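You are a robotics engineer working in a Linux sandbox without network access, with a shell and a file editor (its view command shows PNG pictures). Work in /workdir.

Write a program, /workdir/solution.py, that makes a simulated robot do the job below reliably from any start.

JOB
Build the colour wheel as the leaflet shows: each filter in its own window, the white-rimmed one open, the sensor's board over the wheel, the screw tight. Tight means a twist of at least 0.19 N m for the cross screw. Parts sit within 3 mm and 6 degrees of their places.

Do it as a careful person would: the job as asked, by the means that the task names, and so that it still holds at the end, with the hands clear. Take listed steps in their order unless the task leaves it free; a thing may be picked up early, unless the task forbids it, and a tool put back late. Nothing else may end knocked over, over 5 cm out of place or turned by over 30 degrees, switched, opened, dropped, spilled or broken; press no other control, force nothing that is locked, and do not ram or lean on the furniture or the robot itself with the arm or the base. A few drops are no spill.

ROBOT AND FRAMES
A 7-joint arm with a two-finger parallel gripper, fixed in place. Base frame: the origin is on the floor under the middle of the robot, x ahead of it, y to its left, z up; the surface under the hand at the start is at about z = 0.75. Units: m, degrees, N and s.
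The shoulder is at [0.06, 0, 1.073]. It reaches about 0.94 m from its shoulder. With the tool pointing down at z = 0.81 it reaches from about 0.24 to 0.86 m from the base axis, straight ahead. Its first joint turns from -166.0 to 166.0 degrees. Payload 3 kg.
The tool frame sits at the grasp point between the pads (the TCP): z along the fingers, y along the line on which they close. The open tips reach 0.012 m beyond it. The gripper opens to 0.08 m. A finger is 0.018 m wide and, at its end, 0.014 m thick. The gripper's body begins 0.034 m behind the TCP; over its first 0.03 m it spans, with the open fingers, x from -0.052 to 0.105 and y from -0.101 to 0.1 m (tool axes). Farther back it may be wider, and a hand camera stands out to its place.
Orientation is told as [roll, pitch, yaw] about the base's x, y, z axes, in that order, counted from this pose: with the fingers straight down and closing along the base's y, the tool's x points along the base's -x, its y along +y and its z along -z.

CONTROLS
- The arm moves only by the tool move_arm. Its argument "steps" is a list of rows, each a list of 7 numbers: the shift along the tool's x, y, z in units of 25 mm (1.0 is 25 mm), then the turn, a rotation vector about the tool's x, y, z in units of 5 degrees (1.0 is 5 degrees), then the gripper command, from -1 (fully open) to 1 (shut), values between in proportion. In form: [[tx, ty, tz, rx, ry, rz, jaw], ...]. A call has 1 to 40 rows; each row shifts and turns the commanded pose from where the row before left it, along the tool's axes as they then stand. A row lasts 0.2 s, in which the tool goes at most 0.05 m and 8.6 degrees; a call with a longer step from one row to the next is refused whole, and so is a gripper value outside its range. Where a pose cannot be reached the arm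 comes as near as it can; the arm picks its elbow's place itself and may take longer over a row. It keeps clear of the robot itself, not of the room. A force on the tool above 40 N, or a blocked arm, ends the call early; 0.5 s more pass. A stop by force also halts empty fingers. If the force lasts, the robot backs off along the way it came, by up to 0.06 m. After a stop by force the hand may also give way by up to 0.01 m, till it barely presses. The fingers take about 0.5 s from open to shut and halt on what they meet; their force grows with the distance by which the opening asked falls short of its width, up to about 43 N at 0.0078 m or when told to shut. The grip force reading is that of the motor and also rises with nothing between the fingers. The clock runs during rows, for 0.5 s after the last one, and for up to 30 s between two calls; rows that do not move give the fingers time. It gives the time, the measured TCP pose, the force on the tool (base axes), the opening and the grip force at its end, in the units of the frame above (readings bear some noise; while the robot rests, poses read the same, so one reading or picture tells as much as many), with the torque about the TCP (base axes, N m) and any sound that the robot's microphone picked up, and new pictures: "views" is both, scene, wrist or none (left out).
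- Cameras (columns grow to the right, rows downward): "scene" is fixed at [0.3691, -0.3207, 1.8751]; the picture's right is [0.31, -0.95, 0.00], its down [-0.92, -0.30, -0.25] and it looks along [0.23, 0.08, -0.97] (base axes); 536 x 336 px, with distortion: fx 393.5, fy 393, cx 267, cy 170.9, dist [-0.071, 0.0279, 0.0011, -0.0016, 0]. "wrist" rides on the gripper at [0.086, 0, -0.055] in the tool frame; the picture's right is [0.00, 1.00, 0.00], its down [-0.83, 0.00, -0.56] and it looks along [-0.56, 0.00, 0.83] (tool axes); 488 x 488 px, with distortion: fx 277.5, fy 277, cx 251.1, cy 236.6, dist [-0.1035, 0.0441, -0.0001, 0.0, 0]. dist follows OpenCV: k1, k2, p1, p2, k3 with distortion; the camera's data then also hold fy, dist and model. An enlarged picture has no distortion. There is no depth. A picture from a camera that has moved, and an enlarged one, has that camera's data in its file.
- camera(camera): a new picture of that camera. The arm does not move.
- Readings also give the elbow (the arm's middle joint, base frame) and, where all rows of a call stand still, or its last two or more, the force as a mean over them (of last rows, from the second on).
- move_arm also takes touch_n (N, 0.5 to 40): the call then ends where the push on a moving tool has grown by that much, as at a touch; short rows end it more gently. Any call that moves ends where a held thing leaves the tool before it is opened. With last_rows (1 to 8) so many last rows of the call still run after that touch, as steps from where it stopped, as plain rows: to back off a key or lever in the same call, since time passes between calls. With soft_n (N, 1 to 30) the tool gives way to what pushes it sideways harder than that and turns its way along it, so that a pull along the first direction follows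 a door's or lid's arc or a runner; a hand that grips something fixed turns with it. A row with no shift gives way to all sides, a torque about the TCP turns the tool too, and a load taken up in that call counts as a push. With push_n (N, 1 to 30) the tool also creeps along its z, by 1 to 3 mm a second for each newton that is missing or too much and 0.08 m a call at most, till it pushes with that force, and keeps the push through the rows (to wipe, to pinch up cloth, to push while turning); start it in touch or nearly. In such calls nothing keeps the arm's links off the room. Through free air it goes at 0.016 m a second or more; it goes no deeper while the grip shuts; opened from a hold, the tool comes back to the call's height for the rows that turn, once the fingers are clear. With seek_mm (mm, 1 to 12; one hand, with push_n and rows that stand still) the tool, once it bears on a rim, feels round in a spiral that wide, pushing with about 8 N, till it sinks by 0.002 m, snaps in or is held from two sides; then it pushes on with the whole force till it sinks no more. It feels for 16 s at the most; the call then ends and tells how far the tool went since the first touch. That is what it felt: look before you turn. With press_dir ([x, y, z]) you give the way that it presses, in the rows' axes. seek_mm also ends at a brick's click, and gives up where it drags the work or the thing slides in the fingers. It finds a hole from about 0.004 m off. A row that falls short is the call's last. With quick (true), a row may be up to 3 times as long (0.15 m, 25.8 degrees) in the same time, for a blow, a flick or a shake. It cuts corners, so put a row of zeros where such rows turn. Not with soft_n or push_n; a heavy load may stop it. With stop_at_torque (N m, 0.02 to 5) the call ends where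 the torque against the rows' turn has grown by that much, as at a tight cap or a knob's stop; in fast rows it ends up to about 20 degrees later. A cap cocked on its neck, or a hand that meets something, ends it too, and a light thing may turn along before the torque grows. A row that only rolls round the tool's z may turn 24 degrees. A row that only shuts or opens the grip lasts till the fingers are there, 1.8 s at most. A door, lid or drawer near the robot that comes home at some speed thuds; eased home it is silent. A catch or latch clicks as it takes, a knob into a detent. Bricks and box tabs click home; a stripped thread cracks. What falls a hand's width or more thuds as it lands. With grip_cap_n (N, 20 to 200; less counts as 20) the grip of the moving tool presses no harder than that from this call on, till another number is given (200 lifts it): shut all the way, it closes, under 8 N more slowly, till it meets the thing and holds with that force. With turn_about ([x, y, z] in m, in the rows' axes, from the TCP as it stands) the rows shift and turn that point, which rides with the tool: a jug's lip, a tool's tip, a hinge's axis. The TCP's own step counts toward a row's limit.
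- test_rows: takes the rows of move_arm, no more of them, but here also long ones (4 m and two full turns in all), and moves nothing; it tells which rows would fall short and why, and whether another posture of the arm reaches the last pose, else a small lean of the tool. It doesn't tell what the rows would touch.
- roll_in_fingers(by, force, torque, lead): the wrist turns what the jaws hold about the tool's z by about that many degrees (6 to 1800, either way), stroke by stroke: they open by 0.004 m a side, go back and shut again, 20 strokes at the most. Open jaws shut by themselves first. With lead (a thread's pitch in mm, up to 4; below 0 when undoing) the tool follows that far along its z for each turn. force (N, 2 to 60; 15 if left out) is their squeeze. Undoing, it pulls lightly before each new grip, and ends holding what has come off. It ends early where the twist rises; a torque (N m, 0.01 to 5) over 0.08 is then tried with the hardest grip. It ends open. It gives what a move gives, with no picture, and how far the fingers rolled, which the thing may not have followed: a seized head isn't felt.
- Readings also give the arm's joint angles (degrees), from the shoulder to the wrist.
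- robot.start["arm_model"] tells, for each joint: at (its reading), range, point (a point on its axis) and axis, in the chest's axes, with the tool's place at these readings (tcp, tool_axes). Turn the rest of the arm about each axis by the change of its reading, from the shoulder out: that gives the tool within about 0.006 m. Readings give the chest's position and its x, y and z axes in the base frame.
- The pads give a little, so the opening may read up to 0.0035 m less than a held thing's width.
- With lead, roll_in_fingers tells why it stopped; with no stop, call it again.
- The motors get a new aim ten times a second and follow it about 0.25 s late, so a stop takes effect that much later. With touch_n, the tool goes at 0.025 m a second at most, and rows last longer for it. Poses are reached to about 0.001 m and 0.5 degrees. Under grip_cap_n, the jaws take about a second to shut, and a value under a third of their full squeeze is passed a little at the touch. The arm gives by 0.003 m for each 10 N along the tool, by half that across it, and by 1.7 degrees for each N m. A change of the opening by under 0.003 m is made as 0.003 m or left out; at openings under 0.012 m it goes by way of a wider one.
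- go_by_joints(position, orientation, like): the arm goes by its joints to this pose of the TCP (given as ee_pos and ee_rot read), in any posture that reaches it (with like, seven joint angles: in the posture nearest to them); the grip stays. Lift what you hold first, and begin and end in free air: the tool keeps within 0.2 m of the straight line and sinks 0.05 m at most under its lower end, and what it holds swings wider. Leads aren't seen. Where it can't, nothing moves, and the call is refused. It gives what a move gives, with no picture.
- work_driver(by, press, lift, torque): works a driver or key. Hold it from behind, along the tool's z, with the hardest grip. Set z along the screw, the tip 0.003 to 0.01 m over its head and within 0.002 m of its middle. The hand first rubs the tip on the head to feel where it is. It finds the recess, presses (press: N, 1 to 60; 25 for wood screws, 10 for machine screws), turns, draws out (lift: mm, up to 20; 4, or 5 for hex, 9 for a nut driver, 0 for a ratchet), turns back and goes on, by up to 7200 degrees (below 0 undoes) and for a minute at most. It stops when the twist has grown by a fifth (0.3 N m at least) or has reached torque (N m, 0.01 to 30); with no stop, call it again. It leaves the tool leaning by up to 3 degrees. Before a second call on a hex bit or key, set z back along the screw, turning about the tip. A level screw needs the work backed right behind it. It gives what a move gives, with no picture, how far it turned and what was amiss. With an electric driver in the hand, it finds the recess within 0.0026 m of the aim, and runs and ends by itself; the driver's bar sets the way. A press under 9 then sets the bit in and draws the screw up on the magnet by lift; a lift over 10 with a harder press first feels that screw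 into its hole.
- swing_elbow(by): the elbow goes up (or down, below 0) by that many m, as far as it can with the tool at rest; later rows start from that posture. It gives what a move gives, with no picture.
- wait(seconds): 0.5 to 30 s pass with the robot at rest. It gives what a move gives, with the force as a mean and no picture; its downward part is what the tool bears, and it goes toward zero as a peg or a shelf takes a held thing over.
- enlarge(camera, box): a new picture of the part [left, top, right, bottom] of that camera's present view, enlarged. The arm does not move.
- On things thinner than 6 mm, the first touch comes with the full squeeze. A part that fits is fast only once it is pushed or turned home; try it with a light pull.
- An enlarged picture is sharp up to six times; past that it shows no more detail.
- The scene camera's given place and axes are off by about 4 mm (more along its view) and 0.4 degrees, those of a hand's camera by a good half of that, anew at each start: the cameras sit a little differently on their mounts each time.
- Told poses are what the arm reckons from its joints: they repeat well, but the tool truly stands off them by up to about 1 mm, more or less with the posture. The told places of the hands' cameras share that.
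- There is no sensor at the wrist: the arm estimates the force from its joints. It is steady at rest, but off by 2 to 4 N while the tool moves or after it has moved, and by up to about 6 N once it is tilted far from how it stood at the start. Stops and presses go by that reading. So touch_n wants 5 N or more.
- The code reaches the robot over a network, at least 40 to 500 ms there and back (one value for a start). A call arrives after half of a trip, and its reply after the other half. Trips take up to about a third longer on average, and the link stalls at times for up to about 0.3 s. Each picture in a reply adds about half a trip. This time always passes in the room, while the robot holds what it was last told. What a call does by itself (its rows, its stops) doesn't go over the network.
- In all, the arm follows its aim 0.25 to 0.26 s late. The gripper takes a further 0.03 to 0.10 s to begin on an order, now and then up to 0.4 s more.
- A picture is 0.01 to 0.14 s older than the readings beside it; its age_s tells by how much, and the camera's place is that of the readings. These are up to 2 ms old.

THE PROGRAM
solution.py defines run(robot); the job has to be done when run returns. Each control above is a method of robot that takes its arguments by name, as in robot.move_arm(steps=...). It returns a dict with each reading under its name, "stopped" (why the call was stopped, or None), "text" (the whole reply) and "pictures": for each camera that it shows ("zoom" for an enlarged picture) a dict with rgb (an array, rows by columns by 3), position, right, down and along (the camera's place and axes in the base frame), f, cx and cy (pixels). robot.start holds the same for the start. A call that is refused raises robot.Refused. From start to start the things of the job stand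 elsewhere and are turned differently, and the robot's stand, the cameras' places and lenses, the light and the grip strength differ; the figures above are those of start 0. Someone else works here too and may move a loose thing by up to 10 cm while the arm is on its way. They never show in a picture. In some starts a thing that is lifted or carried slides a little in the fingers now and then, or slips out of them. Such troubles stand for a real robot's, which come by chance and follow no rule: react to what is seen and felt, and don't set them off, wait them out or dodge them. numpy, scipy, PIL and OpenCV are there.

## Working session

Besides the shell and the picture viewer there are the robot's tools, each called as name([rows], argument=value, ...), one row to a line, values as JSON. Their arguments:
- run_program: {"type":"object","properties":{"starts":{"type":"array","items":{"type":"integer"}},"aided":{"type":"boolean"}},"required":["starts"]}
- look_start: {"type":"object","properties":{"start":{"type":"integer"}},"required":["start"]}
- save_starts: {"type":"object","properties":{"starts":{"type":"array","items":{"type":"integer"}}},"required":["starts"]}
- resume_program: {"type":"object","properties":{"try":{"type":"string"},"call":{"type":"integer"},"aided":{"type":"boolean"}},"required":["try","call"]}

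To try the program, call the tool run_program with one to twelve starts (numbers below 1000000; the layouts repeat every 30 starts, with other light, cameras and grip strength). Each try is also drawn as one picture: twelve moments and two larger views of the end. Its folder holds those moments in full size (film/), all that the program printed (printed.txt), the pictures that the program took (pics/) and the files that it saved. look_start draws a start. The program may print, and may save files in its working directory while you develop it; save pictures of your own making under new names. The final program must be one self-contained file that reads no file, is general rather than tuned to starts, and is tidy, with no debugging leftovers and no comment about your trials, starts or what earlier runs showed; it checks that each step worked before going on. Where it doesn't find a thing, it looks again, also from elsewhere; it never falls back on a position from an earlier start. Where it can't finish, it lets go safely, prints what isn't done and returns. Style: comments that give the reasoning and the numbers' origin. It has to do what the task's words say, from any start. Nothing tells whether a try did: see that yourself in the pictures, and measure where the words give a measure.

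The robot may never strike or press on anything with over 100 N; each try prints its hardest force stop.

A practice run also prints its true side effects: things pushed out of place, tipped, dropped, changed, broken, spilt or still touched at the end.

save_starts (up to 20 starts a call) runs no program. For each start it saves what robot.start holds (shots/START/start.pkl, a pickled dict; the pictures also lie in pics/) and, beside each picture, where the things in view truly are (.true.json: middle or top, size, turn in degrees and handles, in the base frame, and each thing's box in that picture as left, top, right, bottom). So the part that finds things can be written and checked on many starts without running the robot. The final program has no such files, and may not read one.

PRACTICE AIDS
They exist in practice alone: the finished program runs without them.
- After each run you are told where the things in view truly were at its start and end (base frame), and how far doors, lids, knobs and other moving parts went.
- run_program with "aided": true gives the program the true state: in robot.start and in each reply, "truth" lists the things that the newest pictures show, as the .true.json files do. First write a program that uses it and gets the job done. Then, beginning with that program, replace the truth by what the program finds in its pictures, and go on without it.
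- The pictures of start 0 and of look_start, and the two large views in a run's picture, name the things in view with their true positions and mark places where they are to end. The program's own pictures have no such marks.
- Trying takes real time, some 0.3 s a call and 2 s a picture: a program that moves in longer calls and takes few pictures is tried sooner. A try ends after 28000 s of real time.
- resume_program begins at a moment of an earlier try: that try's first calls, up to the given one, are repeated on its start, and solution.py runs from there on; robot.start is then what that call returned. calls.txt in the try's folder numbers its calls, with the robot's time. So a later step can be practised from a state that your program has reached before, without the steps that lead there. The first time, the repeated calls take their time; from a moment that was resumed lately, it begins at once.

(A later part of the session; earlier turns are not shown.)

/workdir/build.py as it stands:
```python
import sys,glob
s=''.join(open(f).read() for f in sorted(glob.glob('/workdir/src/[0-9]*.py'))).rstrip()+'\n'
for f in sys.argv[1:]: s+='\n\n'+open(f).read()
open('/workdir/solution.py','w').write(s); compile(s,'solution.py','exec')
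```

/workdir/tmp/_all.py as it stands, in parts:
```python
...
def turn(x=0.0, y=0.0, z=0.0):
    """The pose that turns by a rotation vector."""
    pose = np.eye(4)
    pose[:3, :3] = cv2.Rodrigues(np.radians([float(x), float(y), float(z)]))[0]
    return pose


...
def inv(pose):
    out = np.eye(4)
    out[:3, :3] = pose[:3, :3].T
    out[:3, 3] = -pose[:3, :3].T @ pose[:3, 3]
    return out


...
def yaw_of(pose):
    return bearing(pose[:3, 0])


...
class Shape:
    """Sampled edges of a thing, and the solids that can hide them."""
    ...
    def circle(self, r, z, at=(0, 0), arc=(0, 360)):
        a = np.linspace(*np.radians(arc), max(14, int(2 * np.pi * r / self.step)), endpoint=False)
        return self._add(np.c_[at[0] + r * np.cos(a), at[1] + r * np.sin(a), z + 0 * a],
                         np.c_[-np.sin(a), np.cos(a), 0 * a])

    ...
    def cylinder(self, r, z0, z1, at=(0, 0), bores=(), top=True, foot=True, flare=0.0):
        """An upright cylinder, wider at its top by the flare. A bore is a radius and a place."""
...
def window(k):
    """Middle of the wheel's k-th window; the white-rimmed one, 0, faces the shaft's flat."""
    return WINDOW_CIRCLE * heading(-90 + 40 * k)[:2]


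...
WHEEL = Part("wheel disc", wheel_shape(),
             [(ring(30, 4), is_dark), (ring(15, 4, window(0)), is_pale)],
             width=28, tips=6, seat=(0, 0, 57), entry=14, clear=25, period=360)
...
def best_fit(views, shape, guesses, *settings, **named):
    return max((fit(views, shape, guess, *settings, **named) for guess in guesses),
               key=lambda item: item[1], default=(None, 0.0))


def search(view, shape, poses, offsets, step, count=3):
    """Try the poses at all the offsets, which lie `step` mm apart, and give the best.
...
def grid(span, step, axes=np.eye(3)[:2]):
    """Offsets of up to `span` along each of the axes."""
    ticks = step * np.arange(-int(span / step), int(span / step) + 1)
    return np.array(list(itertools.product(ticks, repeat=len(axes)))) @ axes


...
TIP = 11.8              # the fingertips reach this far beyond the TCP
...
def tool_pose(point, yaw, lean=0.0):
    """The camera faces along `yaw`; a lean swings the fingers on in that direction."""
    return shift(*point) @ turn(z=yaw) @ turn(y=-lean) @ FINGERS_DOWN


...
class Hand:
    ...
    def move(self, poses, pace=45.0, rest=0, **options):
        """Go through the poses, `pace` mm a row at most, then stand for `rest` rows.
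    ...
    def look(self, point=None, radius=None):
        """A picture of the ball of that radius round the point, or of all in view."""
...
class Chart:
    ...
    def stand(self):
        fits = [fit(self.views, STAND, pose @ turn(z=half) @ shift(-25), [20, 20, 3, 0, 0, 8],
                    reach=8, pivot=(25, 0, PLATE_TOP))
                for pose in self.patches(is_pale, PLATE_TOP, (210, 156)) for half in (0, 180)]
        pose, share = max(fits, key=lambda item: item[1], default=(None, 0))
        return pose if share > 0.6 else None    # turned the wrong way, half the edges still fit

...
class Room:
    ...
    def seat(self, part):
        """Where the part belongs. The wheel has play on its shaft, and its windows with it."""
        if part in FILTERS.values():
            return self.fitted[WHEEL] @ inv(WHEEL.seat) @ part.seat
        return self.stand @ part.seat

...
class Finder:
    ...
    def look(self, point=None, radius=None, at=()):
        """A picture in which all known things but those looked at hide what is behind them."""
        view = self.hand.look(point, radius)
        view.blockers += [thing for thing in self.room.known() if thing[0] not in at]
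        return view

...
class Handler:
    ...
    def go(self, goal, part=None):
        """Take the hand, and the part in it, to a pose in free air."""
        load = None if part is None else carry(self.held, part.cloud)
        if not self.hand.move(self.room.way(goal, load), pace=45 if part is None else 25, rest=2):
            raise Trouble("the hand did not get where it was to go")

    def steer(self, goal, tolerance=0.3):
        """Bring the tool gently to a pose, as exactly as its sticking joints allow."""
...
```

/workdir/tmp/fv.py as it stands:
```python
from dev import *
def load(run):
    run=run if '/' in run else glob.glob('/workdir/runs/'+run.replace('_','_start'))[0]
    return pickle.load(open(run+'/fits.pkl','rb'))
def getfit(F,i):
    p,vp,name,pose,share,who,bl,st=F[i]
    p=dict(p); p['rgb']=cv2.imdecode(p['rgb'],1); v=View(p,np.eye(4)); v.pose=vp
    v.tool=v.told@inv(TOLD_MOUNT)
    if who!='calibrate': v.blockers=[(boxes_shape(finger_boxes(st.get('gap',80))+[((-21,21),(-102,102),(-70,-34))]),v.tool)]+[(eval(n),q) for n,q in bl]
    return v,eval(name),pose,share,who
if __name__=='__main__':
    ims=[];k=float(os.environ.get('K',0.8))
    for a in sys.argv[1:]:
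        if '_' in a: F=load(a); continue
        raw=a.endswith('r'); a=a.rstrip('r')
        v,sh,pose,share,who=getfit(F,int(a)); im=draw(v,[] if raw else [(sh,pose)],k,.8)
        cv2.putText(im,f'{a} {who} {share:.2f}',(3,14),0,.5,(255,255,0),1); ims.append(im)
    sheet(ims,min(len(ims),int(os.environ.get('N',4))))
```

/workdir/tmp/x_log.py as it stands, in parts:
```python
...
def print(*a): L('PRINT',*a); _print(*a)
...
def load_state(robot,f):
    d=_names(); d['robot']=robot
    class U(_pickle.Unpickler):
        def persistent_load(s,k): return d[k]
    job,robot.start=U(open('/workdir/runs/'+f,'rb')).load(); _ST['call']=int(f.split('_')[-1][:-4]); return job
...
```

```bash
cd /workdir; for r in 027_start7 027_start12 027_start29 025_start52; do echo $r; awk '/>>> run_down/{p=1} />>> tighten/{p=0} p' runs/$r/log.txt | grep -B2 -A4 " roll " | grep -E "roll|touch|inspect cross" | sed -E 's/ +/ /g; s/ J [-0-9 ]*$//; s/inspect cross screw.*off/off/' | cut -c1-170; done; grep -c . runs/027_start29/log.txt; grep -E ">>>|PRINT|park" runs/027_start29/log.txt | awk '{printf "%s %s %s %s | ",$1,$3,$4,$5}'
```

```text
027_start7
 618.2 c387 move 5 {'touch_n': 12} (625.6 -149.3 849.9) (0.2 0.0 30.2) F (-4.2 -2.3 2.1) gap 20.8
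 666.8 c388 roll 0 {'by': 900.0, 'lead': 1.0} (624.5 -150.0 847.2) (0.0 -0.1 -151.0) F (-1.4 -0.2 0.5) gap 17.7 fingers rolled: 900.0 | strokes: 6
 669.5 c391 off [0.54 -0.98 -2.19 -0.10 0.16 75.32]
 681.0 c396 move 3 {'touch_n': 12} (625.4 -149.7 848.2) (0.1 0.0 30.0) F (-0.7 -1.7 2.4) gap 20.8
 729.3 c397 roll 0 {'by': 869.2631544718582, 'lead': 1.0} (625.0 -149.5 845.2) (-0.1 -0.5 -120.4) F (-1.0 1.1 1.5) gap 16.8 fingers rolled: 869.0 | strokes: 6
 732.0 c400 off [0.88 -0.71 -4.42 -0.34 -0.32 75.16]
027_start12
 473.5 c322 move 5 {'touch_n': 12} (626.6 -149.0 851.9) (0.0 -0.1 30.0) F (1.1 0.0 1.7) gap 20.7
 522.3 c323 roll 0 {'by': 900.0, 'lead': 1.0} (625.7 -149.4 849.3) (0.1 -0.1 -151.0) F (0.8 0.7 0.0) gap 17.7 fingers rolled: 900.0 | strokes: 6
 524.8 c326 off [0.03 -0.53 -2.82 -0.33 -0.51 74.98]
 534.7 c330 move 5 {'touch_n': 12} (626.6 -149.0 848.7) (0.1 0.1 30.2) F (2.1 0.1 2.3) gap 20.7
 572.2 c331 roll 0 {'by': 641.2125851925368, 'lead': 1.0} (625.5 -149.6 846.1) (-0.3 -0.2 -72.0) F (0.2 0.4 0.7) gap 17.7 fingers rolled: 641.0 | strokes: 5
 574.6 c334 off [0.74 0.91 -4.75 0.15 -0.49 74.87]
027_start29
1207.0 c596 move 5 {'touch_n': 12} (548.1 407.6 850.6) (0.2 -0.1 84.7) F (2.2 0.0 0.0) gap 21.6
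1264.1 c597 roll 0 {'by': 900.0, 'lead': 1.0} (547.8 406.2 848.4) (0.4 0.0 82.4) F (2.2 -0.1 0.4) gap 17.7 fingers rolled: 900.0 | strokes: 7
1267.4 c600 off [-0.45 1.60 -3.02 0.10 0.39 84.95]
1274.7 c604 move 5 {'touch_n': 12} (548.2 407.2 847.9) (0.0 0.0 84.8) F (2.8 1.3 0.0) gap 20.7
1312.2 c605 roll 0 {'by': 569.5952381448963, 'lead': 1.0} (548.0 406.5 846.2) (0.2 -0.2 53.9) F (2.4 0.9 -1.2) gap 17.7 fingers rolled: 570.0 | strokes: 5
1315.6 c608 off [0.17 1.72 -4.57 0.35 0.20 84.94]
025_start52
 644.0 c373 move 5 {'touch_n': 12} (625.8 -249.5 851.3) (0.1 0.1 21.2) F (-0.1 1.0 -0.9) gap 20.6 hardest press of base, trunk or arm so far: 44 N | stops so far: 1
 693.7 c374 roll 0 {'by': 900.0, 'lead': 1.0} (625.5 -250.3 850.2) (-0.1 0.2 -159.9) F (-1.0 1.6 -1.7) gap 17.8 hardest press of base, trunk or arm so far: 44 N | stops s
 697.0 c377 off [0.22 -0.10 -2.74 -0.06 0.25 66.37]
 708.0 c381 move 5 {'touch_n': 12} (626.2 -249.9 849.3) (-0.1 0.0 21.0) F (-0.4 1.8 -0.5) gap 20.6 hardest press of base, trunk or arm so far: 44 N | stops so far: 1
 746.1 c382 roll 0 {'by': 668.2130713943827, 'lead': 1.0} (624.9 -251.0 848.5) (0.5 0.2 -108.4) F (-0.4 0.4 -1.1) gap 17.5 hardest press of base, trunk or arm so far: 44 
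 749.1 c385 off [0.35 0.48 -4.01 -0.42 0.26 66.26]
1002
37.5 >>> install shaft | 95.6 >>> install wheel | 137.7 >>> install green | 187.3 >>> install yellow | 230.0 >>> install orange | 277.1 >>> install red | 328.1 >>> install pink | 376.3 >>> install purple | 428.3 >>> install blue | 485.6 >>> install teal | 538.7 >>> install retaining | 575.5 park retaining disc | 610.2 park retaining disc | 645.4 park retaining disc | 679.5 park retaining disc | 679.5 PRINT retaining disc: | 716.0 park retaining disc | 751.0 park retaining disc | 784.6 park retaining disc | 818.5 park retaining disc | 818.5 PRINT retaining disc: | 854.6 park retaining disc | 887.7 park retaining disc | 925.9 park retaining disc | 961.3 park retaining disc | 961.3 PRINT retaining disc: | 997.6 park retaining disc | 1031.3 park retaining disc | 1064.6 park retaining disc | 1098.6 park retaining disc | 1098.6 PRINT retaining disc: | 1142.0 >>> install cross | 1199.8 >>> run_down  | 1315.6 >>> tighten  | 1321.8 >>> draw_driver  | 1342.8 >>> drive  | 1435.5 >>> stow_driver 139.57 | 1457.5 >>> install cooling | 1505.8 >>> install home | 
```

```bash
cd /workdir; cat > tmp/x_exp.py <<'EOF'
def run(robot):
    job=load_state(robot,'027_start7/state_464.pkl'); h=job.hand; room=job.room
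    sh=Shape(1.5).circle(17.05,4.1,window(0))
    for k in range(1,9): sh.cylinder(14,4,13.5,window(k))
    def angle():
        v=h.look(); ps=[room.stand@WHEEL.seat@turn(z=a) for a in range(-30,31,2)]
        g=search(v,sh,ps,grid(4,1),1); p,s=best_fit([v],sh,g,[2,2,1,0,0,3]); a=yaw_of(inv(room.stand)@p); print('angle %.1f %.2f'%(a,s)); return a
    def tool_at(a,z): return room.stand@turn(z=a)@tool_pose((0,-56,z+TIP),180)
    h.opening=0
    job.go(tool_at(-11.7,110)); a=angle()
    job.steer(tool_at(a,64),0.6)
    for goal in (3,8,12.6):
        ok=h.move([tool_at(x,64) for x in np.linspace(a,goal,6)],pace=2,rest=2,touch_n=7); print(ok,h.force)
        h.move([tool_at(goal-10,64),tool_at(goal-10,110)],pace=8,rest=2); a=angle()
        if not ok: break
        job.steer(tool_at(a,64),0.6)
    h.move([tool_at(a,150)],pace=8,rest=2)
EOF
python3 build.py tmp/x_exp.py tmp/x_log.py
```

```text
(no output)
```

resume_program(try="027_start7", call=464)

```text
start 7: the program ran to its end; ended at 959 s after 19 calls; force stops 0; side effects: none; picture: runs/028_start7/film.png
truly, at the start (base frame, m): shaft spacer middle [0.723, 0.15, 0.756], turned -54.0 degrees; wheel disc middle [0.61, 0.059, 0.757], turned 93.0 degrees; red filter middle [0.737, -0.199, 0.758], turned 78.0 degrees; orange filter middle [0.45, -0.271, 0.758], turned -153.0 degrees; yellow filter middle [0.379, -0.289, 0.758], turned -26.0 degrees; green filter middle [0.564, -0.338, 0.758], turned 171.0 degrees; teal filter middle [0.399, -0.355, 0.758], turned -33.0 degrees; blue filter middle [0.522, -0.527, 0.758], turned -17.0 degrees; purple filter middle [0.455, -0.501, 0.758], turned -59.0 degrees; pink filter middle [0.641, -0.418, 0.758], turned 67.0 degrees; retaining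 disc middle [0.432, 0.139, 0.756], turned 91.0 degrees; home sensor middle [0.631, 0.248, 0.764], turned -130.0 degrees; cooling fan middle [0.692, 0.279, 0.757], turned 61.0 degrees
truly, at the end (base frame, m): wheel disc middle [0.625, -0.15, 0.814], turned -93.0 degrees; red filter middle [0.585, -0.181, 0.813], turned 78.0 degrees; orange filter middle [0.614, -0.2, 0.813], turned -132.0 degrees; yellow filter middle [0.648, -0.195, 0.813], turned -147.0 degrees; green filter middle [0.671, -0.17, 0.813], turned 147.0 degrees; teal filter middle [0.672, -0.135, 0.813], turned -95.0 degrees; blue filter middle [0.652, -0.109, 0.813], turned 11.0 degrees; purple filter middle [0.618, -0.101, 0.813], turned 119.0 degrees; pink filter middle [0.588, -0.117, 0.813], turned 95.0 degrees; retaining disc middle [0.625, -0.15, 0.827], turned 125.0 degrees; home sensor middle [0.631, 0.248, 0.764], turned -130.0 degrees; cooling fan middle [0.692, 0.279, 0.757], turned 61.0 degrees; cross screw middle [0.625, -0.15, 0.828], turned -126.0 degrees; cross screwdriver middle [0.689, -0.357, 0.853], turned -144.0 degrees; screw holder middle [0.693, -0.361, 0.758], turned -89.0 degrees; tool block middle [0.79, -0.438, 0.785], turned -109.0 degrees
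angle -11.9 0.70
True [-1.27  2.29  2.94]
angle -10.3 0.69
True [-0.72  0.93  1.74]
angle -6.2 0.70
True [-3.13 -0.82  1.93]
angle -2.6 0.71
```

run_program(starts=[9,12])

```text
start 9: the program ran to its end; ended at 1442 s after 637 calls; force stops 0; side effects: none; picture: runs/029_start9/film.png
truly, at the start (base frame, m): shaft spacer middle [0.612, 0.54, 0.756], turned -83.0 degrees; wheel disc middle [0.203, 0.581, 0.757], turned 48.0 degrees; red filter middle [0.415, 0.313, 0.758], turned 169.0 degrees; orange filter middle [0.557, 0.296, 0.758], turned 111.0 degrees; yellow filter middle [0.669, 0.11, 0.758], turned 146.0 degrees; green filter middle [0.343, 0.464, 0.758], turned -112.0 degrees; teal filter middle [0.393, 0.209, 0.758], turned 95.0 degrees; blue filter middle [0.712, 0.201, 0.758], turned 144.0 degrees; purple filter middle [0.634, 0.264, 0.758], turned 120.0 degrees; pink filter middle [0.387, 0.364, 0.758], turned -153.0 degrees; retaining disc middle [0.376, 0.692, 0.756], turned -11.0 degrees; home sensor middle [0.411, 0.817, 0.764], turned -7.0 degrees; cooling fan middle [0.246, 0.708, 0.757], turned 122.0 degrees; cross screw middle [0.582, 0.245, 0.759], turned -178.0 degrees
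truly, at the end (base frame, m): wheel disc middle [0.477, 0.477, 0.814], turned -46.0 degrees; red filter middle [0.472, 0.427, 0.813], turned 143.0 degrees; orange filter middle [0.505, 0.435, 0.813], turned 105.0 degrees; yellow filter middle [0.525, 0.463, 0.813], turned 39.0 degrees; green filter middle [0.523, 0.497, 0.813], turned -18.0 degrees; teal filter middle [0.5, 0.521, 0.813], turned 149.0 degrees; blue filter middle [0.466, 0.525, 0.813], turned 157.0 degrees; purple filter middle [0.437, 0.506, 0.813], turned 134.0 degrees; pink filter middle [0.428, 0.474, 0.813], turned 22.0 degrees; retaining disc middle [0.477, 0.477, 0.827], turned -27.0 degrees; home sensor middle [0.528, 0.415, 0.809], turned -45.0 degrees; cooling fan middle [0.586, 0.44, 0.803], turned 45.0 degrees; cross screw middle [0.477, 0.477, 0.828], turned -68.0 degrees; screw holder middle [0.673, 0.374, 0.758], turned -44.0 degrees; cross screwdriver middle [0.796, 0.357, 0.851], turned 19.0 degrees; leaflet middle [0.699, 0.761, 0.883], turned -43.0 degrees
The colour wheel is built.

start 12: the program ran to its end; ended at 2875 s after 1289 calls; force stops 0; side effects: none; picture: runs/029_start12/film.png
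truly, at the start (base frame, m): shaft spacer middle [0.7, 0.074, 0.756], turned 85.0 degrees; wheel disc middle [0.48, 0.075, 0.757], turned 47.0 degrees; red filter middle [0.447, -0.237, 0.758], turned -170.0 degrees; orange filter middle [0.759, -0.361, 0.758], turned -2.0 degrees; yellow filter middle [0.576, -0.355, 0.758], turned -159.0 degrees; green filter middle [0.774, -0.15, 0.758], turned -12.0 degrees; teal filter middle [0.545, -0.503, 0.758], turned -102.0 degrees; blue filter middle [0.789, -0.214, 0.758], turned 104.0 degrees; purple filter middle [0.761, -0.309, 0.758], turned -133.0 degrees; pink filter middle [0.681, 0.018, 0.758], turned -136.0 degrees; retaining disc middle [0.709, 0.215, 0.756], turned 136.0 degrees; home sensor middle [0.615, 0.008, 0.764], turned -169.0 degrees; cooling fan middle [0.944, 0.075, 0.757], turned 144.0 degrees
truly, at the end (base frame, m): wheel disc middle [0.625, -0.15, 0.814], turned -90.0 degrees; red filter middle [0.587, -0.182, 0.813], turned -70.0 degrees; orange filter middle [0.616, -0.199, 0.813], turned 67.0 degrees; yellow filter middle [0.65, -0.193, 0.813], turned 171.0 degrees; green filter middle [0.672, -0.168, 0.813], turned -2.0 degrees; teal filter middle [0.671, -0.133, 0.813], turned 29.0 degrees; blue filter middle [0.65, -0.107, 0.813], turned 104.0 degrees; purple filter middle [0.616, -0.101, 0.813], turned -111.0 degrees; pink filter middle [0.587, -0.118, 0.813], turned -115.0 degrees; retaining disc middle [0.625, -0.15, 0.827], turned 106.0 degrees; home sensor middle [0.617, -0.231, 0.809], turned -90.0 degrees; cooling fan middle [0.675, -0.253, 0.802], turned 0.0 degrees; cross screw middle [0.625, -0.15, 0.828], turned 97.0 degrees; leaflet middle [0.944, -0.216, 0.883],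 turned -86.0 degrees; screw holder middle [0.694, -0.36, 0.758], turned -89.0 degrees
screwdriver: the hand did not get where it was to go
screwdriver: the hand cannot get at it
screwdriver: the hand cannot get at it
screwdriver: the hand cannot get at it
screwdriver: the hand cannot get at it
screwdriver: the hand cannot get at it
The screwdriver is not back in its block.
cooling fan: it is not in the fingers
The colour wheel is built.
```

```bash
cd /workdir; cat > tmp/sh.sh <<'EOF'
#!/bin/bash
# sh.sh run from-pattern nlines [exclude] [width] [occurrence]
awk -v pat="$2" -v occ=${6:-1} '$0~pat{n++} n>=occ' /workdir/runs/${1/_/_start}/log.txt | sed -E 's/ +/ /g; s/stopped in row ([0-9]+): the force.*got/STOP\1/; s/; the commanded pose is now the measured one//; s/(accept [a-z ]*)\[[^]]*\]/\1/; s/(choose_grip|lower|steer|best_turn) \[[^]]*\]/\1/' | grep -vE "${4:-xxxx}" | head -$3 | cut -c1-${5:-190}
EOF
chmod +x tmp/sh.sh; tmp/sh.sh 029_9 "." 60 "move|test|fit#|steer|choose|recognise|find |place|lower|held|best_turn|>>> (install|aim)|survey|roll" 150; tail -1 runs/029_start9/log.txt
```

```text
 0.0 c1 calibrate -> None [-2.71 3.44 -1.37 0.00 0.21 -0.31]
 55.0 c23 align ,, (492.7 460.7 795.1),(492.3 459.6 794.9),(493.3 459.0 795.1) -> None [-2.54 2.93 -1.18 -0.30 0.08 -0.40]
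 55.0 c24 calibrate -> None [-1.98 2.92 -1.19 -0.30 -0.08 -0.17]
 64.6 c29 accept shaft spacer  -> False off [52.23 141.83 -46.12 0.00 0.00 44.81]
 105.8 c52 accept shaft spacer  -> True off [0.29 -0.53 -0.15 -0.23 0.03 99.96]
 116.6 c57 accept wheel disc  -> False off [-268.16 -121.12 -58.60 -0.22 -0.29 92.61]
 158.8 c80 accept wheel disc  -> True off [0.17 0.20 -0.46 -0.09 -0.15 -0.29]
 168.0 c85 accept green filter  -> False off [-103.89 -151.40 -54.40 -0.17 -0.01 45.26]
 205.2 c105 accept green filter  -> True off [0.79 -0.47 0.33 0.07 0.18 140.04]
 217.1 c110 accept yellow filter  -> False off [349.94 -146.67 -53.30 0.09 -0.36 45.12]
 258.5 c133 accept yellow filter  -> True off [-1.13 0.11 0.05 -0.11 0.43 -60.25]
 268.1 c138 accept orange filter  -> False off [134.40 -59.70 -56.40 0.49 0.25 45.63]
 307.2 c161 accept orange filter  -> True off [0.10 -0.57 0.35 0.02 0.11 40.13]
 316.6 c166 accept red filter  -> False off [39.99 -121.16 -54.32 -0.09 -0.25 45.23]
 351.6 c186 accept red filter  -> True off [0.10 -0.68 0.12 0.25 0.14 19.87]
 361.0 c191 accept pink filter  -> False off [49.31 -105.17 -54.60 -0.08 -0.18 45.67]
 398.0 c211 accept pink filter  -> True off [0.36 1.24 -0.07 0.41 0.16 -140.03]
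 411.2 c216 accept purple filter  -> False off [309.59 -26.06 -53.73 0.66 -0.51 45.67]
 451.8 c239 accept purple filter  -> True off [0.48 0.06 -0.13 0.01 -0.40 60.05]
 463.4 c244 accept blue filter  -> False off [403.37 -47.17 -49.45 -0.30 -0.70 45.84]
 505.2 c267 accept blue filter  -> True off [0.08 -0.95 -0.08 -0.24 0.04 60.07]
 515.7 c272 accept teal filter  -> False off [149.51 -293.32 -51.87 -0.48 -0.20 45.88]
 557.3 c295 accept teal filter  -> True off [1.50 -0.03 0.70 -0.61 -0.66 99.82]
 570.0 c301 accept wheel disc  -> True off [0.18 0.11 -0.88 -0.20 0.15 -1.14]
 570.0 c301 accept green filter  -> True off [0.26 -0.27 0.35 -0.09 -0.31 140.04]
 570.0 c301 accept yellow filter  -> True off [-0.16 -0.07 0.29 0.11 0.21 -60.25]
 570.0 c301 accept orange filter  -> True off [0.36 -0.14 0.27 -0.12 -0.10 40.13]
 570.0 c301 accept red filter  -> True off [0.45 -0.70 0.31 -1.24 -0.42 19.87]
 570.0 c301 accept pink filter  -> True off [0.02 0.08 0.22 -1.03 -0.15 -140.03]
 570.0 c301 accept purple filter  -> True off [0.11 -0.10 0.15 0.67 -0.01 60.08]
 570.0 c301 accept blue filter  -> True off [0.07 -0.22 0.20 0.27 0.40 60.07]
 570.0 c301 accept teal filter  -> True off [0.23 0.19 0.30 1.11 -0.53 99.83]
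 570.0 c301 review -> 
 584.5 c306 accept retaining disc  -> False off [-224.54 81.06 -72.88 -0.12 -0.12 44.98]
 621.2 c326 accept retaining disc  -> True off [-0.03 0.12 -0.76 0.05 0.23 30.10]
 631.2 c331 accept cross screw  -> False off [236.41 -88.91 -73.36 -0.17 -0.34 45.00]
 691.0 c368 accept cross screw  -> True off [-0.80 0.37 0.03 0.08 0.05 10.12]
 691.0 c368 >>> start_screw
 780.2 c385 accept cross screw  -> True off [-0.81 0.30 -2.94 -0.37 0.03 -0.00]
 780.2 c385 measure_screw -> 2.94
 792.4 c389 >>> tighten
 792.4 c389 >>> fetch_driver 0
 805.8 c395 find_socket None -> [794.50 355.61 754.71 -0.61 0.76 126.30]
 823.6 c402 find_socket 0 -> None
 841.2 c410 >>> stow_driver 
 874.2 c427 find_socket 139.98 -> [673.84 378.29 756.33 -3.39 -4.06 139.90]
 998.5 c463 work 0 {'by': 3600, 'press': 10, 'lift': 4, 'torque': 0.3} (475.3 475.6 1004.8) (-0.4 0.5 -31.7) F (-0.7 -2.8 -1.0) gap 27.2 turned: 878.0
1053.2 c471 work 0 {'by': 3600, 'press': 10, 'lift': 4, 'torque': 0.3} (474.7 476.6 998.6) (-0.7 0.3 73.8) F (0.4 -2.4 0.0) gap 29.4 turned: 451.0 | s
1076.2 c479 work 0 {'by': 3600, 'press': 10, 'lift': 4, 'torque': 0.3} (476.8 478.1 998.6) (-0.3 0.3 65.9) F (0.0 -2.9 1.4) gap 29.7 turned: 0.0 | sto
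1078.1 c480 tighten -> None
1078.1 c480 >>> stow_driver 
1098.0 c491 >>> fetch_driver range(0, 65, 4) [794.77 355.94 756.00 0.00 0.00 0.00]
1109.4 c497 find_socket 139.98 -> [672.75 375.21 756.04 -4.35 -5.91 139.82]
1135.7 c510 >>> stow_driver 
1175.7 c527 accept cross screw  -> True off [-0.09 -0.03 -6.38 -1.14 -1.59 0.01]
1175.7 c527 measure_screw -> 6.38
1188.4 c532 accept cooling fan  -> False off [-431.17 -50.80 -46.79 -0.21 -0.31 76.81]
1244.9 c566 accept cooling fan  -> True off [0.11 0.01 0.50 0.26 -0.46 0.04]
1255.2 c571 accept home sensor  -> False off [-369.78 204.55 -48.51 -0.12 -0.67 37.87]
1285.4 c584 park -> None
1441.6 c637 END cpu 172.35
```

```bash
cd /workdir; n=$(grep -n "PRINT screwdriver: the hand did" runs/029_start12/log.txt | cut -d: -f1); sed -n "$((n-22)),$((n+26))p" runs/029_start12/log.txt | sed -E 's/ +/ /g' | cut -c1-260 | grep -v steer
```

```text
 860.2 c465 measure_held -> None [-2.49 1.30 -165.81 1.11 -0.04 120.08] gap 27.30
 860.2 c467 fit#115 measure_below DISC.shape 0.94 [626.15 -149.69 822.16 0.17 -0.13 -29.47]
 864.2 c468 move 5 {'touch_n': 12} (627.7 -148.3 1011.2) (-0.3 0.0 30.3) F (0.8 -1.2 2.0) gap 27.3 J -6 10 -9 115 2 55 -46
 905.5 c469 work 0 {'by': 3600, 'press': 10, 'lift': 4, 'torque': 0.3} (624.9 -148.9 998.9) (-0.7 -1.2 58.4) F (0.6 0.9 -0.4) gap 29.7 turned: 322.0 | stopped: the twist has grown J -9 10 -6 117 2 52 -75
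 907.1 c470 move 5 (625.5 -149.1 1019.0) (-0.8 -1.3 58.1) F (1.5 0.6 0.7) gap 29.7 J -9 9 -6 116 2 55 -75
 907.1 c470 >>> aim_driver
 909.3 c471 move 8 (628.6 -149.7 1024.9) (0.1 0.2 29.9) F (-1.1 1.3 0.0) gap 29.7 J -7 10 -8 113 2 57 -46
 909.3 c473 fit#116 measure_held DRIVER.shape 0.90 [625.37 -150.25 859.35 2.25 0.78 149.97]
 909.3 c473 measure_held -> None [-3.23 1.58 -165.04 1.82 0.23 120.08] gap 29.70
 909.3 c475 fit#117 measure_below DISC.shape 0.91 [625.92 -149.67 821.72 0.17 -0.13 -29.47]
 913.9 c476 move 5 {'touch_n': 12} (628.7 -149.3 1011.2) (0.2 0.2 29.9) F (1.0 1.9 -0.7) gap 29.7 J -7 10 -8 114 2 56 -46
 927.4 c477 work 0 {'by': 3600, 'press': 10, 'lift': 4, 'torque': 0.3} (625.7 -148.7 998.5) (0.0 -1.9 -40.9) F (3.4 0.9 -0.2) gap 30.3 turned: 5.0 | stopped: the twist has grown J -2 10 -13 117 2 51 25
 929.0 c478 move 5 (625.7 -148.3 1018.7) (-0.2 -1.9 -40.9) F (2.1 0.5 0.4) gap 30.3 J -2 9 -13 116 1 54 26
 929.0 c478 tighten -> None
 929.0 c479 test None every row is in reach
 929.0 c479 best_turn [691.09 -506.01 756.00 0.00 0.00 0.00] -> [0.00 0.00 0.00 0.00 0.00 100.00]
 929.0 c479 >>> stow_driver 
 929.0 c480 test None every row is in reach
 929.0 c480 best_turn [691.09 -506.01 756.00 0.00 0.00 0.00] -> [0.00 0.00 0.00 0.00 0.00 100.00]
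 933.9 c481 move 23 (686.4 -495.4 1007.4) (-0.7 -1.2 -21.0) F (0.8 1.0 1.7) gap 30.3 out of reach, approached as far as the arm can: row 20 (row 20: the arm is stretched; short by 0.011 m and 1.0 degrees) J -35 64 -11 27 10 88 -19
 933.9 c481 PRINT screwdriver: the hand did not get where it was to go
 933.9 c481 >>> free_hand
 934.9 c482 move 12 (685.5 -494.7 1015.0) (-0.9 -1.4 -20.9) F (1.9 0.7 0.3) gap 30.3 out of reach, approached as far as the arm can: row 2 (row 2: the arm is stretched; short by 0.008 m and 0.0 degrees) J -36 66 -11 23 9 90 -19
 934.9 c483 test None every row is in reach
 939.3 c484 move 18 (502.3 -567.6 870.8) (0.1 47.9 14.9) F (2.3 -0.3 1.4) gap 30.3 J -34 71 -19 41 -22 96 -56
 941.7 c485 move 9 {'touch_n': 8} (502.1 -567.7 857.5) (0.1 47.9 14.9) F (1.0 -0.5 -1.0) gap 30.3 J -34 73 -19 40 -21 96 -56
 941.7 c485 lower [503.28 -567.27 856.79 17.26 -131.08 7.68] -> 0.56
 942.9 c486 move 2 (502.9 -566.6 857.5) (0.1 47.9 14.9) F (1.4 -0.8 -0.1) gap 40.2 heard: thud J -34 72 -19 40 -21 96 -56
 944.8 c487 move 7 (501.9 -566.9 911.7) (0.1 47.9 14.9) F (0.2 1.3 -0.8) gap 40.2 J -33 67 -20 42 -22 98 -58
 944.8 c487 park -> None
 944.8 c487 >>> fetch_driver range(0, 65, 4) [691.09 -506.01 756.00 0.00 0.00 0.00]
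 948.2 c488 move 14 (651.7 -474.3 1000.9) (0.0 -0.1 36.5) F (0.8 0.9 -0.6) gap 80.1 J -39 44 -0 63 0 73 -75
 951.7 c490 move 14 (651.9 -474.5 1000.6) (0.0 0.1 -38.5) F (1.7 1.1 0.3) gap 80.1 J -31 45 -12 63 9 73 -4
 955.3 c492 move 14 (652.3 -474.0 1000.7) (-0.3 -0.2 -113.8) F (3.0 1.2 0.5) gap 80.1 J -25 46 -23 62 17 75 68
 955.3 c493 fit#118 find_socket BLOCK 0.99 [691.05 -506.05 750.37 0.00 0.00 119.64]
 955.3 c493 fit#119 find_socket DRIVER.shape 0.09 [690.82 -505.46 757.25 2.73 -9.65 139.70]
 955.3 c493 find_socket 139.99 -> None
 961.5 c494 move 11 (694.3 -359.0 1000.6) (0.1 -0.2 -104.5) F (-0.3 1.2 1.1) gap 80.1 J -14 38 -21 76 14 68 68
 965.0 c496 move 14 (694.5 -359.0 1000.6) (0.1 0.1 -29.3) F (1.5 1.7 0.1) gap 80.1 J -23 37 -9 76 6 68 -3
 968.6 c498 move 14 (694.4 -359.0 1000.8) (0.0 -0.1 45.4) F (-0.9 1.3 0.5) gap 80.1 J -31 36 3 76 -2 68 -74
 968.6 c499 fit#120 find_socket HOLDER 0.93 [695.58 -359.53 750.66 0.00 0.00 90.65]
 968.6 c499 fit#121 find_socket DRIVER.shape 0.12 [696.68 -359.35 757.77 -0.44 1.11 139.98]
 968.6 c499 find_socket 139.99 -> None
 976.1 c500 move 20 (479.6 -576.3 1074.4) (0.1 15.1 -54.0) F (-0.5 0.4 0.6) gap 80.1 J -48 54 -15 34 12 108 -3
 981.1 c502 move 20 (509.3 -607.9 940.5) (-0.1 -0.2 21.7) F (0.5 0.4 2.7) gap 80.1 J -50 46 -5 69 4 65 -77
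 984.6 c504 move 14 (508.9 -608.0 940.3) (0.0 -0.1 -53.4) F (2.6 0.6 -0.2) gap 80.1 J -42 47 -17 69 14 66 -6
 988.1 c506 move 14 (509.0 -608.2 940.9) (0.0 0.0 -128.4) F (0.4 1.0 1.2) gap 80.1 J -35 50 -29 68 23 68 64
```

```bash
cd /workdir; grep -E "pin_down|choose_grip" runs/029_start12/log.txt | tail -n +16 | sed -E 's/ +/ /g' | cut -c1-170 | awk 'NR<8||NR>22'; tmp/sh.sh 029_12 ">>> install cooling" 22 "test|steer|fit#" 170; tail -1 runs/029_start12/log.txt; cd tmp; N=3 python3 fv.py 029_12 122
```

```text
 988.1 c507 fit#122 pin_down DRIVER.shape 0.36 [560.23 -612.26 618.55 0.57 -36.97 -1.12]
 988.1 c507 pin_down screwdriver (510.3 -608.0 750.0) -> None
1009.5 c515 fit#123 pin_down DRIVER.shape 0.24 [849.25 -449.39 847.43 15.96 -79.20 -4.94]
1009.5 c515 pin_down screwdriver (697.6 -498.9 820.0) -> None
1027.0 c523 fit#124 pin_down DRIVER.shape 0.33 [646.70 -498.08 741.30 23.76 47.65 0.83]
1027.0 c523 pin_down screwdriver (724.8 -531.2 820.0) -> None
1041.0 c529 fit#125 pin_down DRIVER.shape 0.39 [551.37 -617.59 620.86 -0.93 -37.05 -1.84]
1250.0 c617 fit#133 pin_down DRIVER.shape 0.72 [1000.15 -181.21 813.35 -106.24 -2.31 3.34]
1250.0 c617 pin_down screwdriver (972.6 -29.5 750.0) -> [1000.15 -181.21 813.35 -106.24 -2.31 3.34]
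1250.0 c617 choose_grip [1000.15 -181.21 813.35 -106.24 -2.31 3.34] -> None
1250.0 c617 choose_grip [1000.15 -181.21 813.35 -106.24 -2.31 3.34] -> None
1301.2 c638 fit#138 pin_down DRIVER.shape 0.38 [465.57 -639.93 622.77 -16.67 29.91 -0.54]
1301.2 c638 pin_down screwdriver (510.1 -607.9 750.0) -> None
1322.7 c646 fit#139 pin_down DRIVER.shape 0.27 [767.09 -555.86 680.97 -11.39 -19.73 -0.16]
1322.7 c646 pin_down screwdriver (698.9 -501.7 820.0) -> None
1340.8 c654 fit#140 pin_down DRIVER.shape 0.27 [692.76 -438.18 784.49 67.17 33.33 -5.10]
1340.8 c654 pin_down screwdriver (727.0 -531.8 820.0) -> None
1354.7 c660 fit#141 pin_down DRIVER.shape 0.39 [549.62 -618.16 620.63 -1.17 -36.27 -1.92]
1354.7 c660 pin_down screwdriver (502.8 -606.5 750.0) -> None
1416.7 c686 fit#142 pin_down DRIVER.shape 0.37 [562.22 -609.91 625.76 2.45 -42.22 -0.58]
1416.7 c686 pin_down screwdriver (505.5 -609.7 750.0) -> None
1436.8 c694 fit#143 pin_down DRIVER.shape 0.33 [466.04 -638.53 622.20 -16.26 29.73 -0.57]
1436.8 c694 pin_down screwdriver (509.9 -608.0 750.0) -> None
1458.7 c702 fit#144 pin_down DRIVER.shape 0.24 [848.54 -445.05 842.84 17.96 -75.58 1.72]
1458.7 c702 pin_down screwdriver (699.2 -502.1 820.0) -> None
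1476.2 c710 fit#145 pin_down DRIVER.shape 0.27 [661.34 -462.78 749.49 35.22 37.22 -6.17]
1476.2 c710 pin_down screwdriver (727.0 -532.0 820.0) -> None
1490.3 c716 fit#146 pin_down DRIVER.shape 0.41 [552.12 -617.23 622.38 -0.84 -37.43 -1.81]
1490.3 c716 pin_down screwdriver (502.8 -606.6 750.0) -> None
1510.9 c724 fit#147 pin_down DRIVER.shape 0.41 [525.66 -620.83 653.97 -0.12 -27.76 -0.81]
1510.9 c724 pin_down screwdriver (495.0 -610.8 750.0) -> None
1539.2 c736 fit#148 pin_down DRIVER.shape 0.34 [1001.14 83.27 646.21 9.96 -42.90 2.62]
1539.2 c736 pin_down screwdriver (942.4 79.0 750.0) -> None
1569.1 c748 fit#149 pin_down DRIVER.shape 0.74 [1000.88 -181.44 811.52 -105.97 -2.04 3.18]
1569.1 c748 pin_down screwdriver (974.8 -30.2 750.0) -> [1000.88 -181.44 811.52 -105.97 -2.04 3.18]
1569.1 c748 choose_grip [1000.88 -181.44 811.52 -105.97 -2.04 3.18] -> None
1569.1 c748 choose_grip [1000.88 -181.44 811.52 -105.97 -2.04 3.18] -> None
1620.9 c769 fit#154 pin_down DRIVER.shape 0.33 [558.03 -612.77 619.02 0.79 -37.48 -1.07]
1620.9 c769 pin_down screwdriver (510.3 -608.0 750.0) -> None
1643.1 c777 fit#155 pin_down DRIVER.shape 0.22 [849.14 -449.51 850.55 16.25 -80.20 -4.89]
1643.1 c777 pin_down screwdriver (700.0 -502.2 820.0) -> None
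1661.7 c785 fit#156 pin_down DRIVER.shape 0.24 [690.64 -432.48 814.02 83.44 44.47 -7.53]
1661.7 c785 pin_down screwdriver (724.5 -530.6 820.0) -> None
1675.4 c791 fit#157 pin_down DRIVER.shape 0.36 [559.28 -613.30 625.63 0.96 -41.17 -1.22]
1675.4 c791 pin_down screwdriver (503.6 -606.5 750.0) -> None
1740.0 c819 fit#158 pin_down DRIVER.shape 0.33 [465.29 -639.71 621.92 -16.59 30.38 -0.60]
1740.0 c819 pin_down screwdriver (510.1 -608.0 750.0) -> None
1761.6 c827 fit#159 pin_down DRIVER.shape 0.22 [768.20 -556.65 682.24 -11.57 -20.32 -0.13]
1761.6 c827 pin_down screwdriver (699.3 -502.6 820.0) -> None
1778.9 c835 fit#160 pin_down DRIVER.shape 0.25 [691.16 -433.58 815.25 84.05 44.63 -7.49]
1778.9 c835 pin_down screwdriver (726.0 -531.3 820.0) -> None
1792.9 c841 fit#161 pin_down DRIVER.shape 0.37 [504.72 -593.51 848.75 79.54 -136.45 5.42]
1792.9 c841 pin_down screwdriver (503.0 -606.2 750.0) -> None
1811.6 c849 fit#162 pin_down DRIVER.shape 0.45 [604.43 -589.96 631.89 8.39 -43.93 1.90]
1811.6 c849 pin_down screwdriver (494.0 -611.3 750.0) -> None
1839.5 c861 fit#163 pin_down DRIVER.shape 0.34 [1002.41 86.56 647.81 16.07 -43.97 -2.34]
1839.5 c861 pin_down screwdriver (942.7 79.6 750.0) -> None
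1868.9 c873 fit#164 pin_down DRIVER.shape 0.74 [1004.32 -180.70 814.20 -106.23 -1.98 3.44]
1868.9 c873 pin_down screwdriver (977.0 -30.7 750.0) -> [1004.32 -180.70 814.20 -106.23 -1.98 3.44]
1868.9 c873 choose_grip [1004.32 -180.70 814.20 -106.23 -1.98 3.44] -> None
1868.9 c873 choose_grip [1004.32 -180.70 814.20 -106.23 -1.98 3.44] -> None
1921.7 c894 fit#169 pin_down DRIVER.shape 0.36 [466.73 -639.46 622.37 -16.46 29.26 -0.45]
1921.7 c894 pin_down screwdriver (509.8 -608.1 750.0) -> None
1943.3 c902 fit#170 pin_down DRIVER.shape 0.21 [848.90 -449.23 848.87 13.78 -79.79 -2.15]
1943.3 c902 pin_down screwdriver (698.3 -501.3 820.0) -> None
1960.9 c910 fit#171 pin_down DRIVER.shape 0.25 [691.15 -433.18 814.01 83.60 44.30 -7.58]
1960.9 c910 pin_down screwdriver (727.2 -532.2 820.0) -> None
1974.8 c916 fit#172 pin_down DRIVER.shape 0.35 [551.58 -617.29 623.59 -0.93 -37.25 -1.86]
1974.8 c916 pin_down screwdriver (502.8 -606.7 750.0) -> None
2035.8 c942 fit#173 pin_down DRIVER.shape 0.38 [560.17 -611.18 624.27 1.88 -40.04 -0.72]
2035.8 c942 pin_down screwdriver (505.7 -609.8 750.0) -> None
2055.4 c950 fit#174 pin_down DRIVER.shape 0.36 [465.36 -639.63 622.34 -16.55 30.19 -0.56]
2055.4 c950 pin_down screwdriver (510.5 -607.8 750.0) -> None
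2076.9 c958 fit#175 pin_down DRIVER.shape 0.23 [849.23 -449.12 847.72 16.00 -79.19 -4.88]
2076.9 c958 pin_down screwdriver (697.3 -498.9 820.0) -> None
2094.2 c966 fit#176 pin_down DRIVER.shape 0.27 [692.23 -434.98 813.23 83.95 44.53 -7.55]
2094.2 c966 pin_down screwdriver (726.7 -531.7 820.0) -> None
2108.0 c972 fit#177 pin_down DRIVER.shape 0.39 [551.98 -616.76 623.11 -1.00 -37.03 -1.86]
2108.0 c972 pin_down screwdriver (503.3 -606.6 750.0) -> None
2126.9 c980 fit#178 pin_down DRIVER.shape 0.41 [561.13 -610.01 634.09 3.25 -45.99 -0.14]
2126.9 c980 pin_down screwdriver (494.1 -610.8 750.0) -> None
2154.9 c992 fit#179 pin_down DRIVER.shape 0.37 [1004.32 87.20 645.47 16.04 -43.83 -2.29]
2154.9 c992 pin_down screwdriver (942.5 79.2 750.0) -> None
2184.1 c1004 fit#180 pin_down DRIVER.shape 0.72 [1002.85 -181.29 812.89 -106.01 -1.91 3.32]
2184.1 c1004 pin_down screwdriver (975.8 -30.4 750.0) -> [1002.85 -181.29 812.89 -106.01 -1.91 3.32]
2184.1 c1004 choose_grip [1002.85 -181.29 812.89 -106.01 -1.91 3.32] -> None
2184.1 c1004 choose_grip [1002.85 -181.29 812.89 -106.01 -1.91 3.32] -> None
2234.6 c1025 fit#185 pin_down DRIVER.shape 0.33 [544.05 -606.61 596.59 1.42 -27.70 0.37]
2234.6 c1025 pin_down screwdriver (509.8 -608.0 750.0) -> None
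2255.9 c1033 fit#186 pin_down DRIVER.shape 0.22 [849.34 -448.95 849.19 16.08 -79.54 -4.83]
2255.9 c1033 pin_down screwdriver (696.2 -497.1 820.0) -> None
2273.3 c1041 fit#187 pin_down DRIVER.shape 0.25 [691.41 -433.53 814.24 83.79 44.42 -7.55]
2273.3 c1041 pin_down screwdriver (726.8 -531.8 820.0) -> None
2286.8 c1047 fit#188 pin_down DRIVER.shape 0.37 [472.29 -664.73 651.58 -14.17 -2.43 -1.69]
2286.8 c1047 pin_down screwdriver (503.0 -606.6 750.0) -> None
2347.3 c1073 fit#189 pin_down DRIVER.shape 0.40 [561.97 -610.37 626.22 2.44 -42.19 -0.57]
2347.3 c1073 pin_down screwdriver (505.5 -610.0 750.0) -> None
2367.1 c1081 fit#190 pin_down DRIVER.shape 0.33 [465.04 -639.45 623.50 -16.52 29.90 -0.52]
2367.1 c1081 pin_down screwdriver (509.9 -607.9 750.0) -> None
2388.9 c1089 fit#191 pin_down DRIVER.shape 0.22 [847.57 -448.79 850.55 16.91 -82.45 -4.48]
2388.9 c1089 pin_down screwdriver (695.6 -496.3 820.0) -> None
2406.5 c1097 fit#192 pin_down DRIVER.shape 0.26 [698.82 -453.35 821.88 88.03 30.52 6.51]
2406.5 c1097 pin_down screwdriver (727.0 -532.0 820.0) -> None
2420.4 c1103 fit#193 pin_down DRIVER.shape 0.35 [552.57 -616.81 624.29 -1.01 -37.36 -1.86]
2420.4 c1103 pin_down screwdriver (502.7 -606.8 750.0) -> None
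2439.8 c1111 fit#194 pin_down DRIVER.shape 0.40 [560.01 -611.47 631.27 2.57 -44.61 -0.42]
2439.8 c1111 pin_down screwdriver (495.4 -610.6 750.0) -> None
2468.3 c1123 fit#195 pin_down DRIVER.shape 0.37 [1021.39 68.72 619.54 -3.99 -29.94 -1.01]
2468.3 c1123 pin_down screwdriver (942.4 80.0 750.0) -> None
2498.3 c1135 fit#196 pin_down DRIVER.shape 0.87 [988.58 -183.29 809.85 -105.95 -2.02 3.18]
2498.3 c1135 pin_down screwdriver (978.5 -31.4 750.0) -> [988.58 -183.29 809.85 -105.95 -2.02 3.18]
2498.3 c1135 choose_grip [988.58 -183.29 809.85 -105.95 -2.02 3.18] -> None
2498.3 c1135 choose_grip [988.58 -183.29 809.85 -105.95 -2.02 3.18] -> None
2525.8 c1147 choose_grip [946.30 76.59 750.00 0.00 0.00 53.53] -> None
2525.8 c1148 choose_grip [946.30 76.59 750.00 0.00 0.00 53.53] ,,, -> GRIP [90, -48, -12, 2, 6, 0] twist 95.73 spare 6.71 clear 5.22
2568.8 c1168 fit#201 pin_down FAN.shape 0.95 [773.71 85.24 750.65 0.13 -0.16 3.23]
2568.8 c1168 pin_down cooling fan (773.4 86.2 750.0) -> [773.71 85.24 750.65 0.13 -0.16 3.23]
2568.8 c1169 choose_grip [773.71 85.24 750.65 0.13 -0.16 3.23] ,,, -> GRIP [90, 0] twist 41.43 spare 81.33 clear 26.00
2609.1 c1185 fit#203 pin_down FAN.shape 0.95 [773.52 85.08 750.49 0.09 -0.08 3.32]
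2609.1 c1185 pin_down cooling fan (773.0 86.0 750.0) -> [773.52 85.08 750.49 0.09 -0.08 3.32]
2609.1 c1186 choose_grip [773.52 85.08 750.49 0.09 -0.08 3.32] ,,, -> GRIP [90, 0] twist 41.53 spare 81.21 clear 26.00
2664.9 c1215 choose_grip [612.43 8.35 750.00 -0.00 -0.00 -168.74] -> None
2664.9 c1216 choose_grip [612.43 8.35 750.00 -0.00 -0.00 -168.74] ,,, -> GRIP [270, -8, 0, 0, 0, 0] twist 55.27 spare 244.41 clear 7.97
2713.8 c1240 fit#212 pin_down SENSOR.shape 0.30 [670.00 -250.89 819.90 124.42 -123.35 -8.36]
2713.8 c1240 pin_down home sensor (667.9 -260.6 810.0) -> None
2764.9 c1250 fit#213 pin_down SENSOR.shape 0.76 [613.63 40.37 750.26 0.05 -0.06 161.29]
2764.9 c1250 pin_down home sensor (618.3 42.8 750.0) -> [613.63 40.37 750.26 0.05 -0.06 161.29]
2764.9 c1251 choose_grip [613.63 40.37 750.26 0.05 -0.06 161.29] ,,, -> GRIP [180, 8] twist -67.88 spare 265.19 clear 8.08
2521.6 c1144 >>> install cooling fan
2525.8 c1145 move 17 (770.4 62.8 1075.4) (0.1 15.2 5.1) F (3.3 -2.6 -0.2) gap 80.1 J -4 57 30 31 -23 111 6
2525.8 c1147 recognise cooling fan (945.2 76.3 750.0) -> [946.30 76.59 750.00 0.00 0.00 53.53]
2525.8 c1147 find cooling fan None -> [946.30 76.59 750.00 0.00 0.00 53.53]
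2525.8 c1147 accept cooling fan  -> False off [-329.37 271.20 -43.39 0.57 -0.05 143.45]
2525.8 c1147 choose_grip -> None
2525.8 c1148 choose_grip ,,, -> GRIP [90, -48, -12, 2, 6, 0] twist 95.73 spare 6.71 clear 5.22
2537.9 c1149 move 38 (933.0 84.5 789.6) (-5.7 47.9 143.8) F (3.4 1.0 3.7) gap 54.0 J -0 80 18 43 -81 36 -89
2539.4 c1151 move 3 {'touch_n': 12} (931.4 83.5 790.7) (-6.5 47.9 143.2) F (3.4 0.8 4.1) gap 54.0 J -1 79 18 44 -81 35 -88
2541.3 c1152 move 7 {'touch_n': 12} (931.8 83.3 769.4) (-5.7 48.0 143.7) F (1.8 0.9 2.6) gap 54.0 J 0 84 18 38 -80 35 -90
2542.5 c1153 move 2 (932.1 83.3 769.5) (-5.9 48.1 143.5) F (1.2 -0.5 4.9) gap 41.1 J 0 84 18 38 -80 35 -90
2543.9 c1154 move 4 (931.2 83.5 781.1) (-5.8 48.0 143.7) F (3.4 -0.3 2.5) gap 41.1 J -0 81 18 42 -81 35 -89
2543.9 c1155 measure_held -> None [3.40 1.60 -23.05 42.27 -33.22 -85.97] gap 41.10
2548.0 c1157 move 15 (772.0 100.6 780.9) (0.2 48.0 97.0) F (3.1 3.1 2.4) gap 41.1 J 7 64 19 67 -66 79 -48
2550.3 c1158 move 9 {'touch_n': 8} (771.9 100.9 770.4) (0.2 48.0 97.0) F (0.5 1.0 2.8) gap 41.1 STOP9 J 7 66 18 66 -66 78 -48
2550.3 c1158 lower -> 2.74
2551.5 c1159 move 2 (772.0 100.8 770.4) (0.1 48.0 97.0) F (0.7 0.9 2.5) gap 51.0 J 7 66 18 66 -66 78 -48
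2553.1 c1160 move 5 (772.2 100.6 796.5) (0.1 48.0 97.0) F (-0.1 0.7 1.2) gap 51.0 J 7 62 19 68 -66 79 -49
2553.1 c1160 park -> None
2557.3 c1161 move 18 (768.7 85.1 1075.2) (-0.1 14.7 7.0) F (2.2 -0.1 1.0) gap 51.0 J -3 54 26 35 -20 108 5
2561.8 c1163 move 17 (771.6 86.5 829.7) (0.0 0.0 -68.2) F (2.9 0.0 0.4) gap 80.1 J -5 48 15 84 -14 50 83
2565.3 c1165 move 14 (771.7 86.9 829.7) (-0.1 0.3 6.6) F (2.9 -0.1 1.7) gap 80.1 J -14 51 28 83 -27 52 15
2874.7 c1289 END cpu 550.39
```

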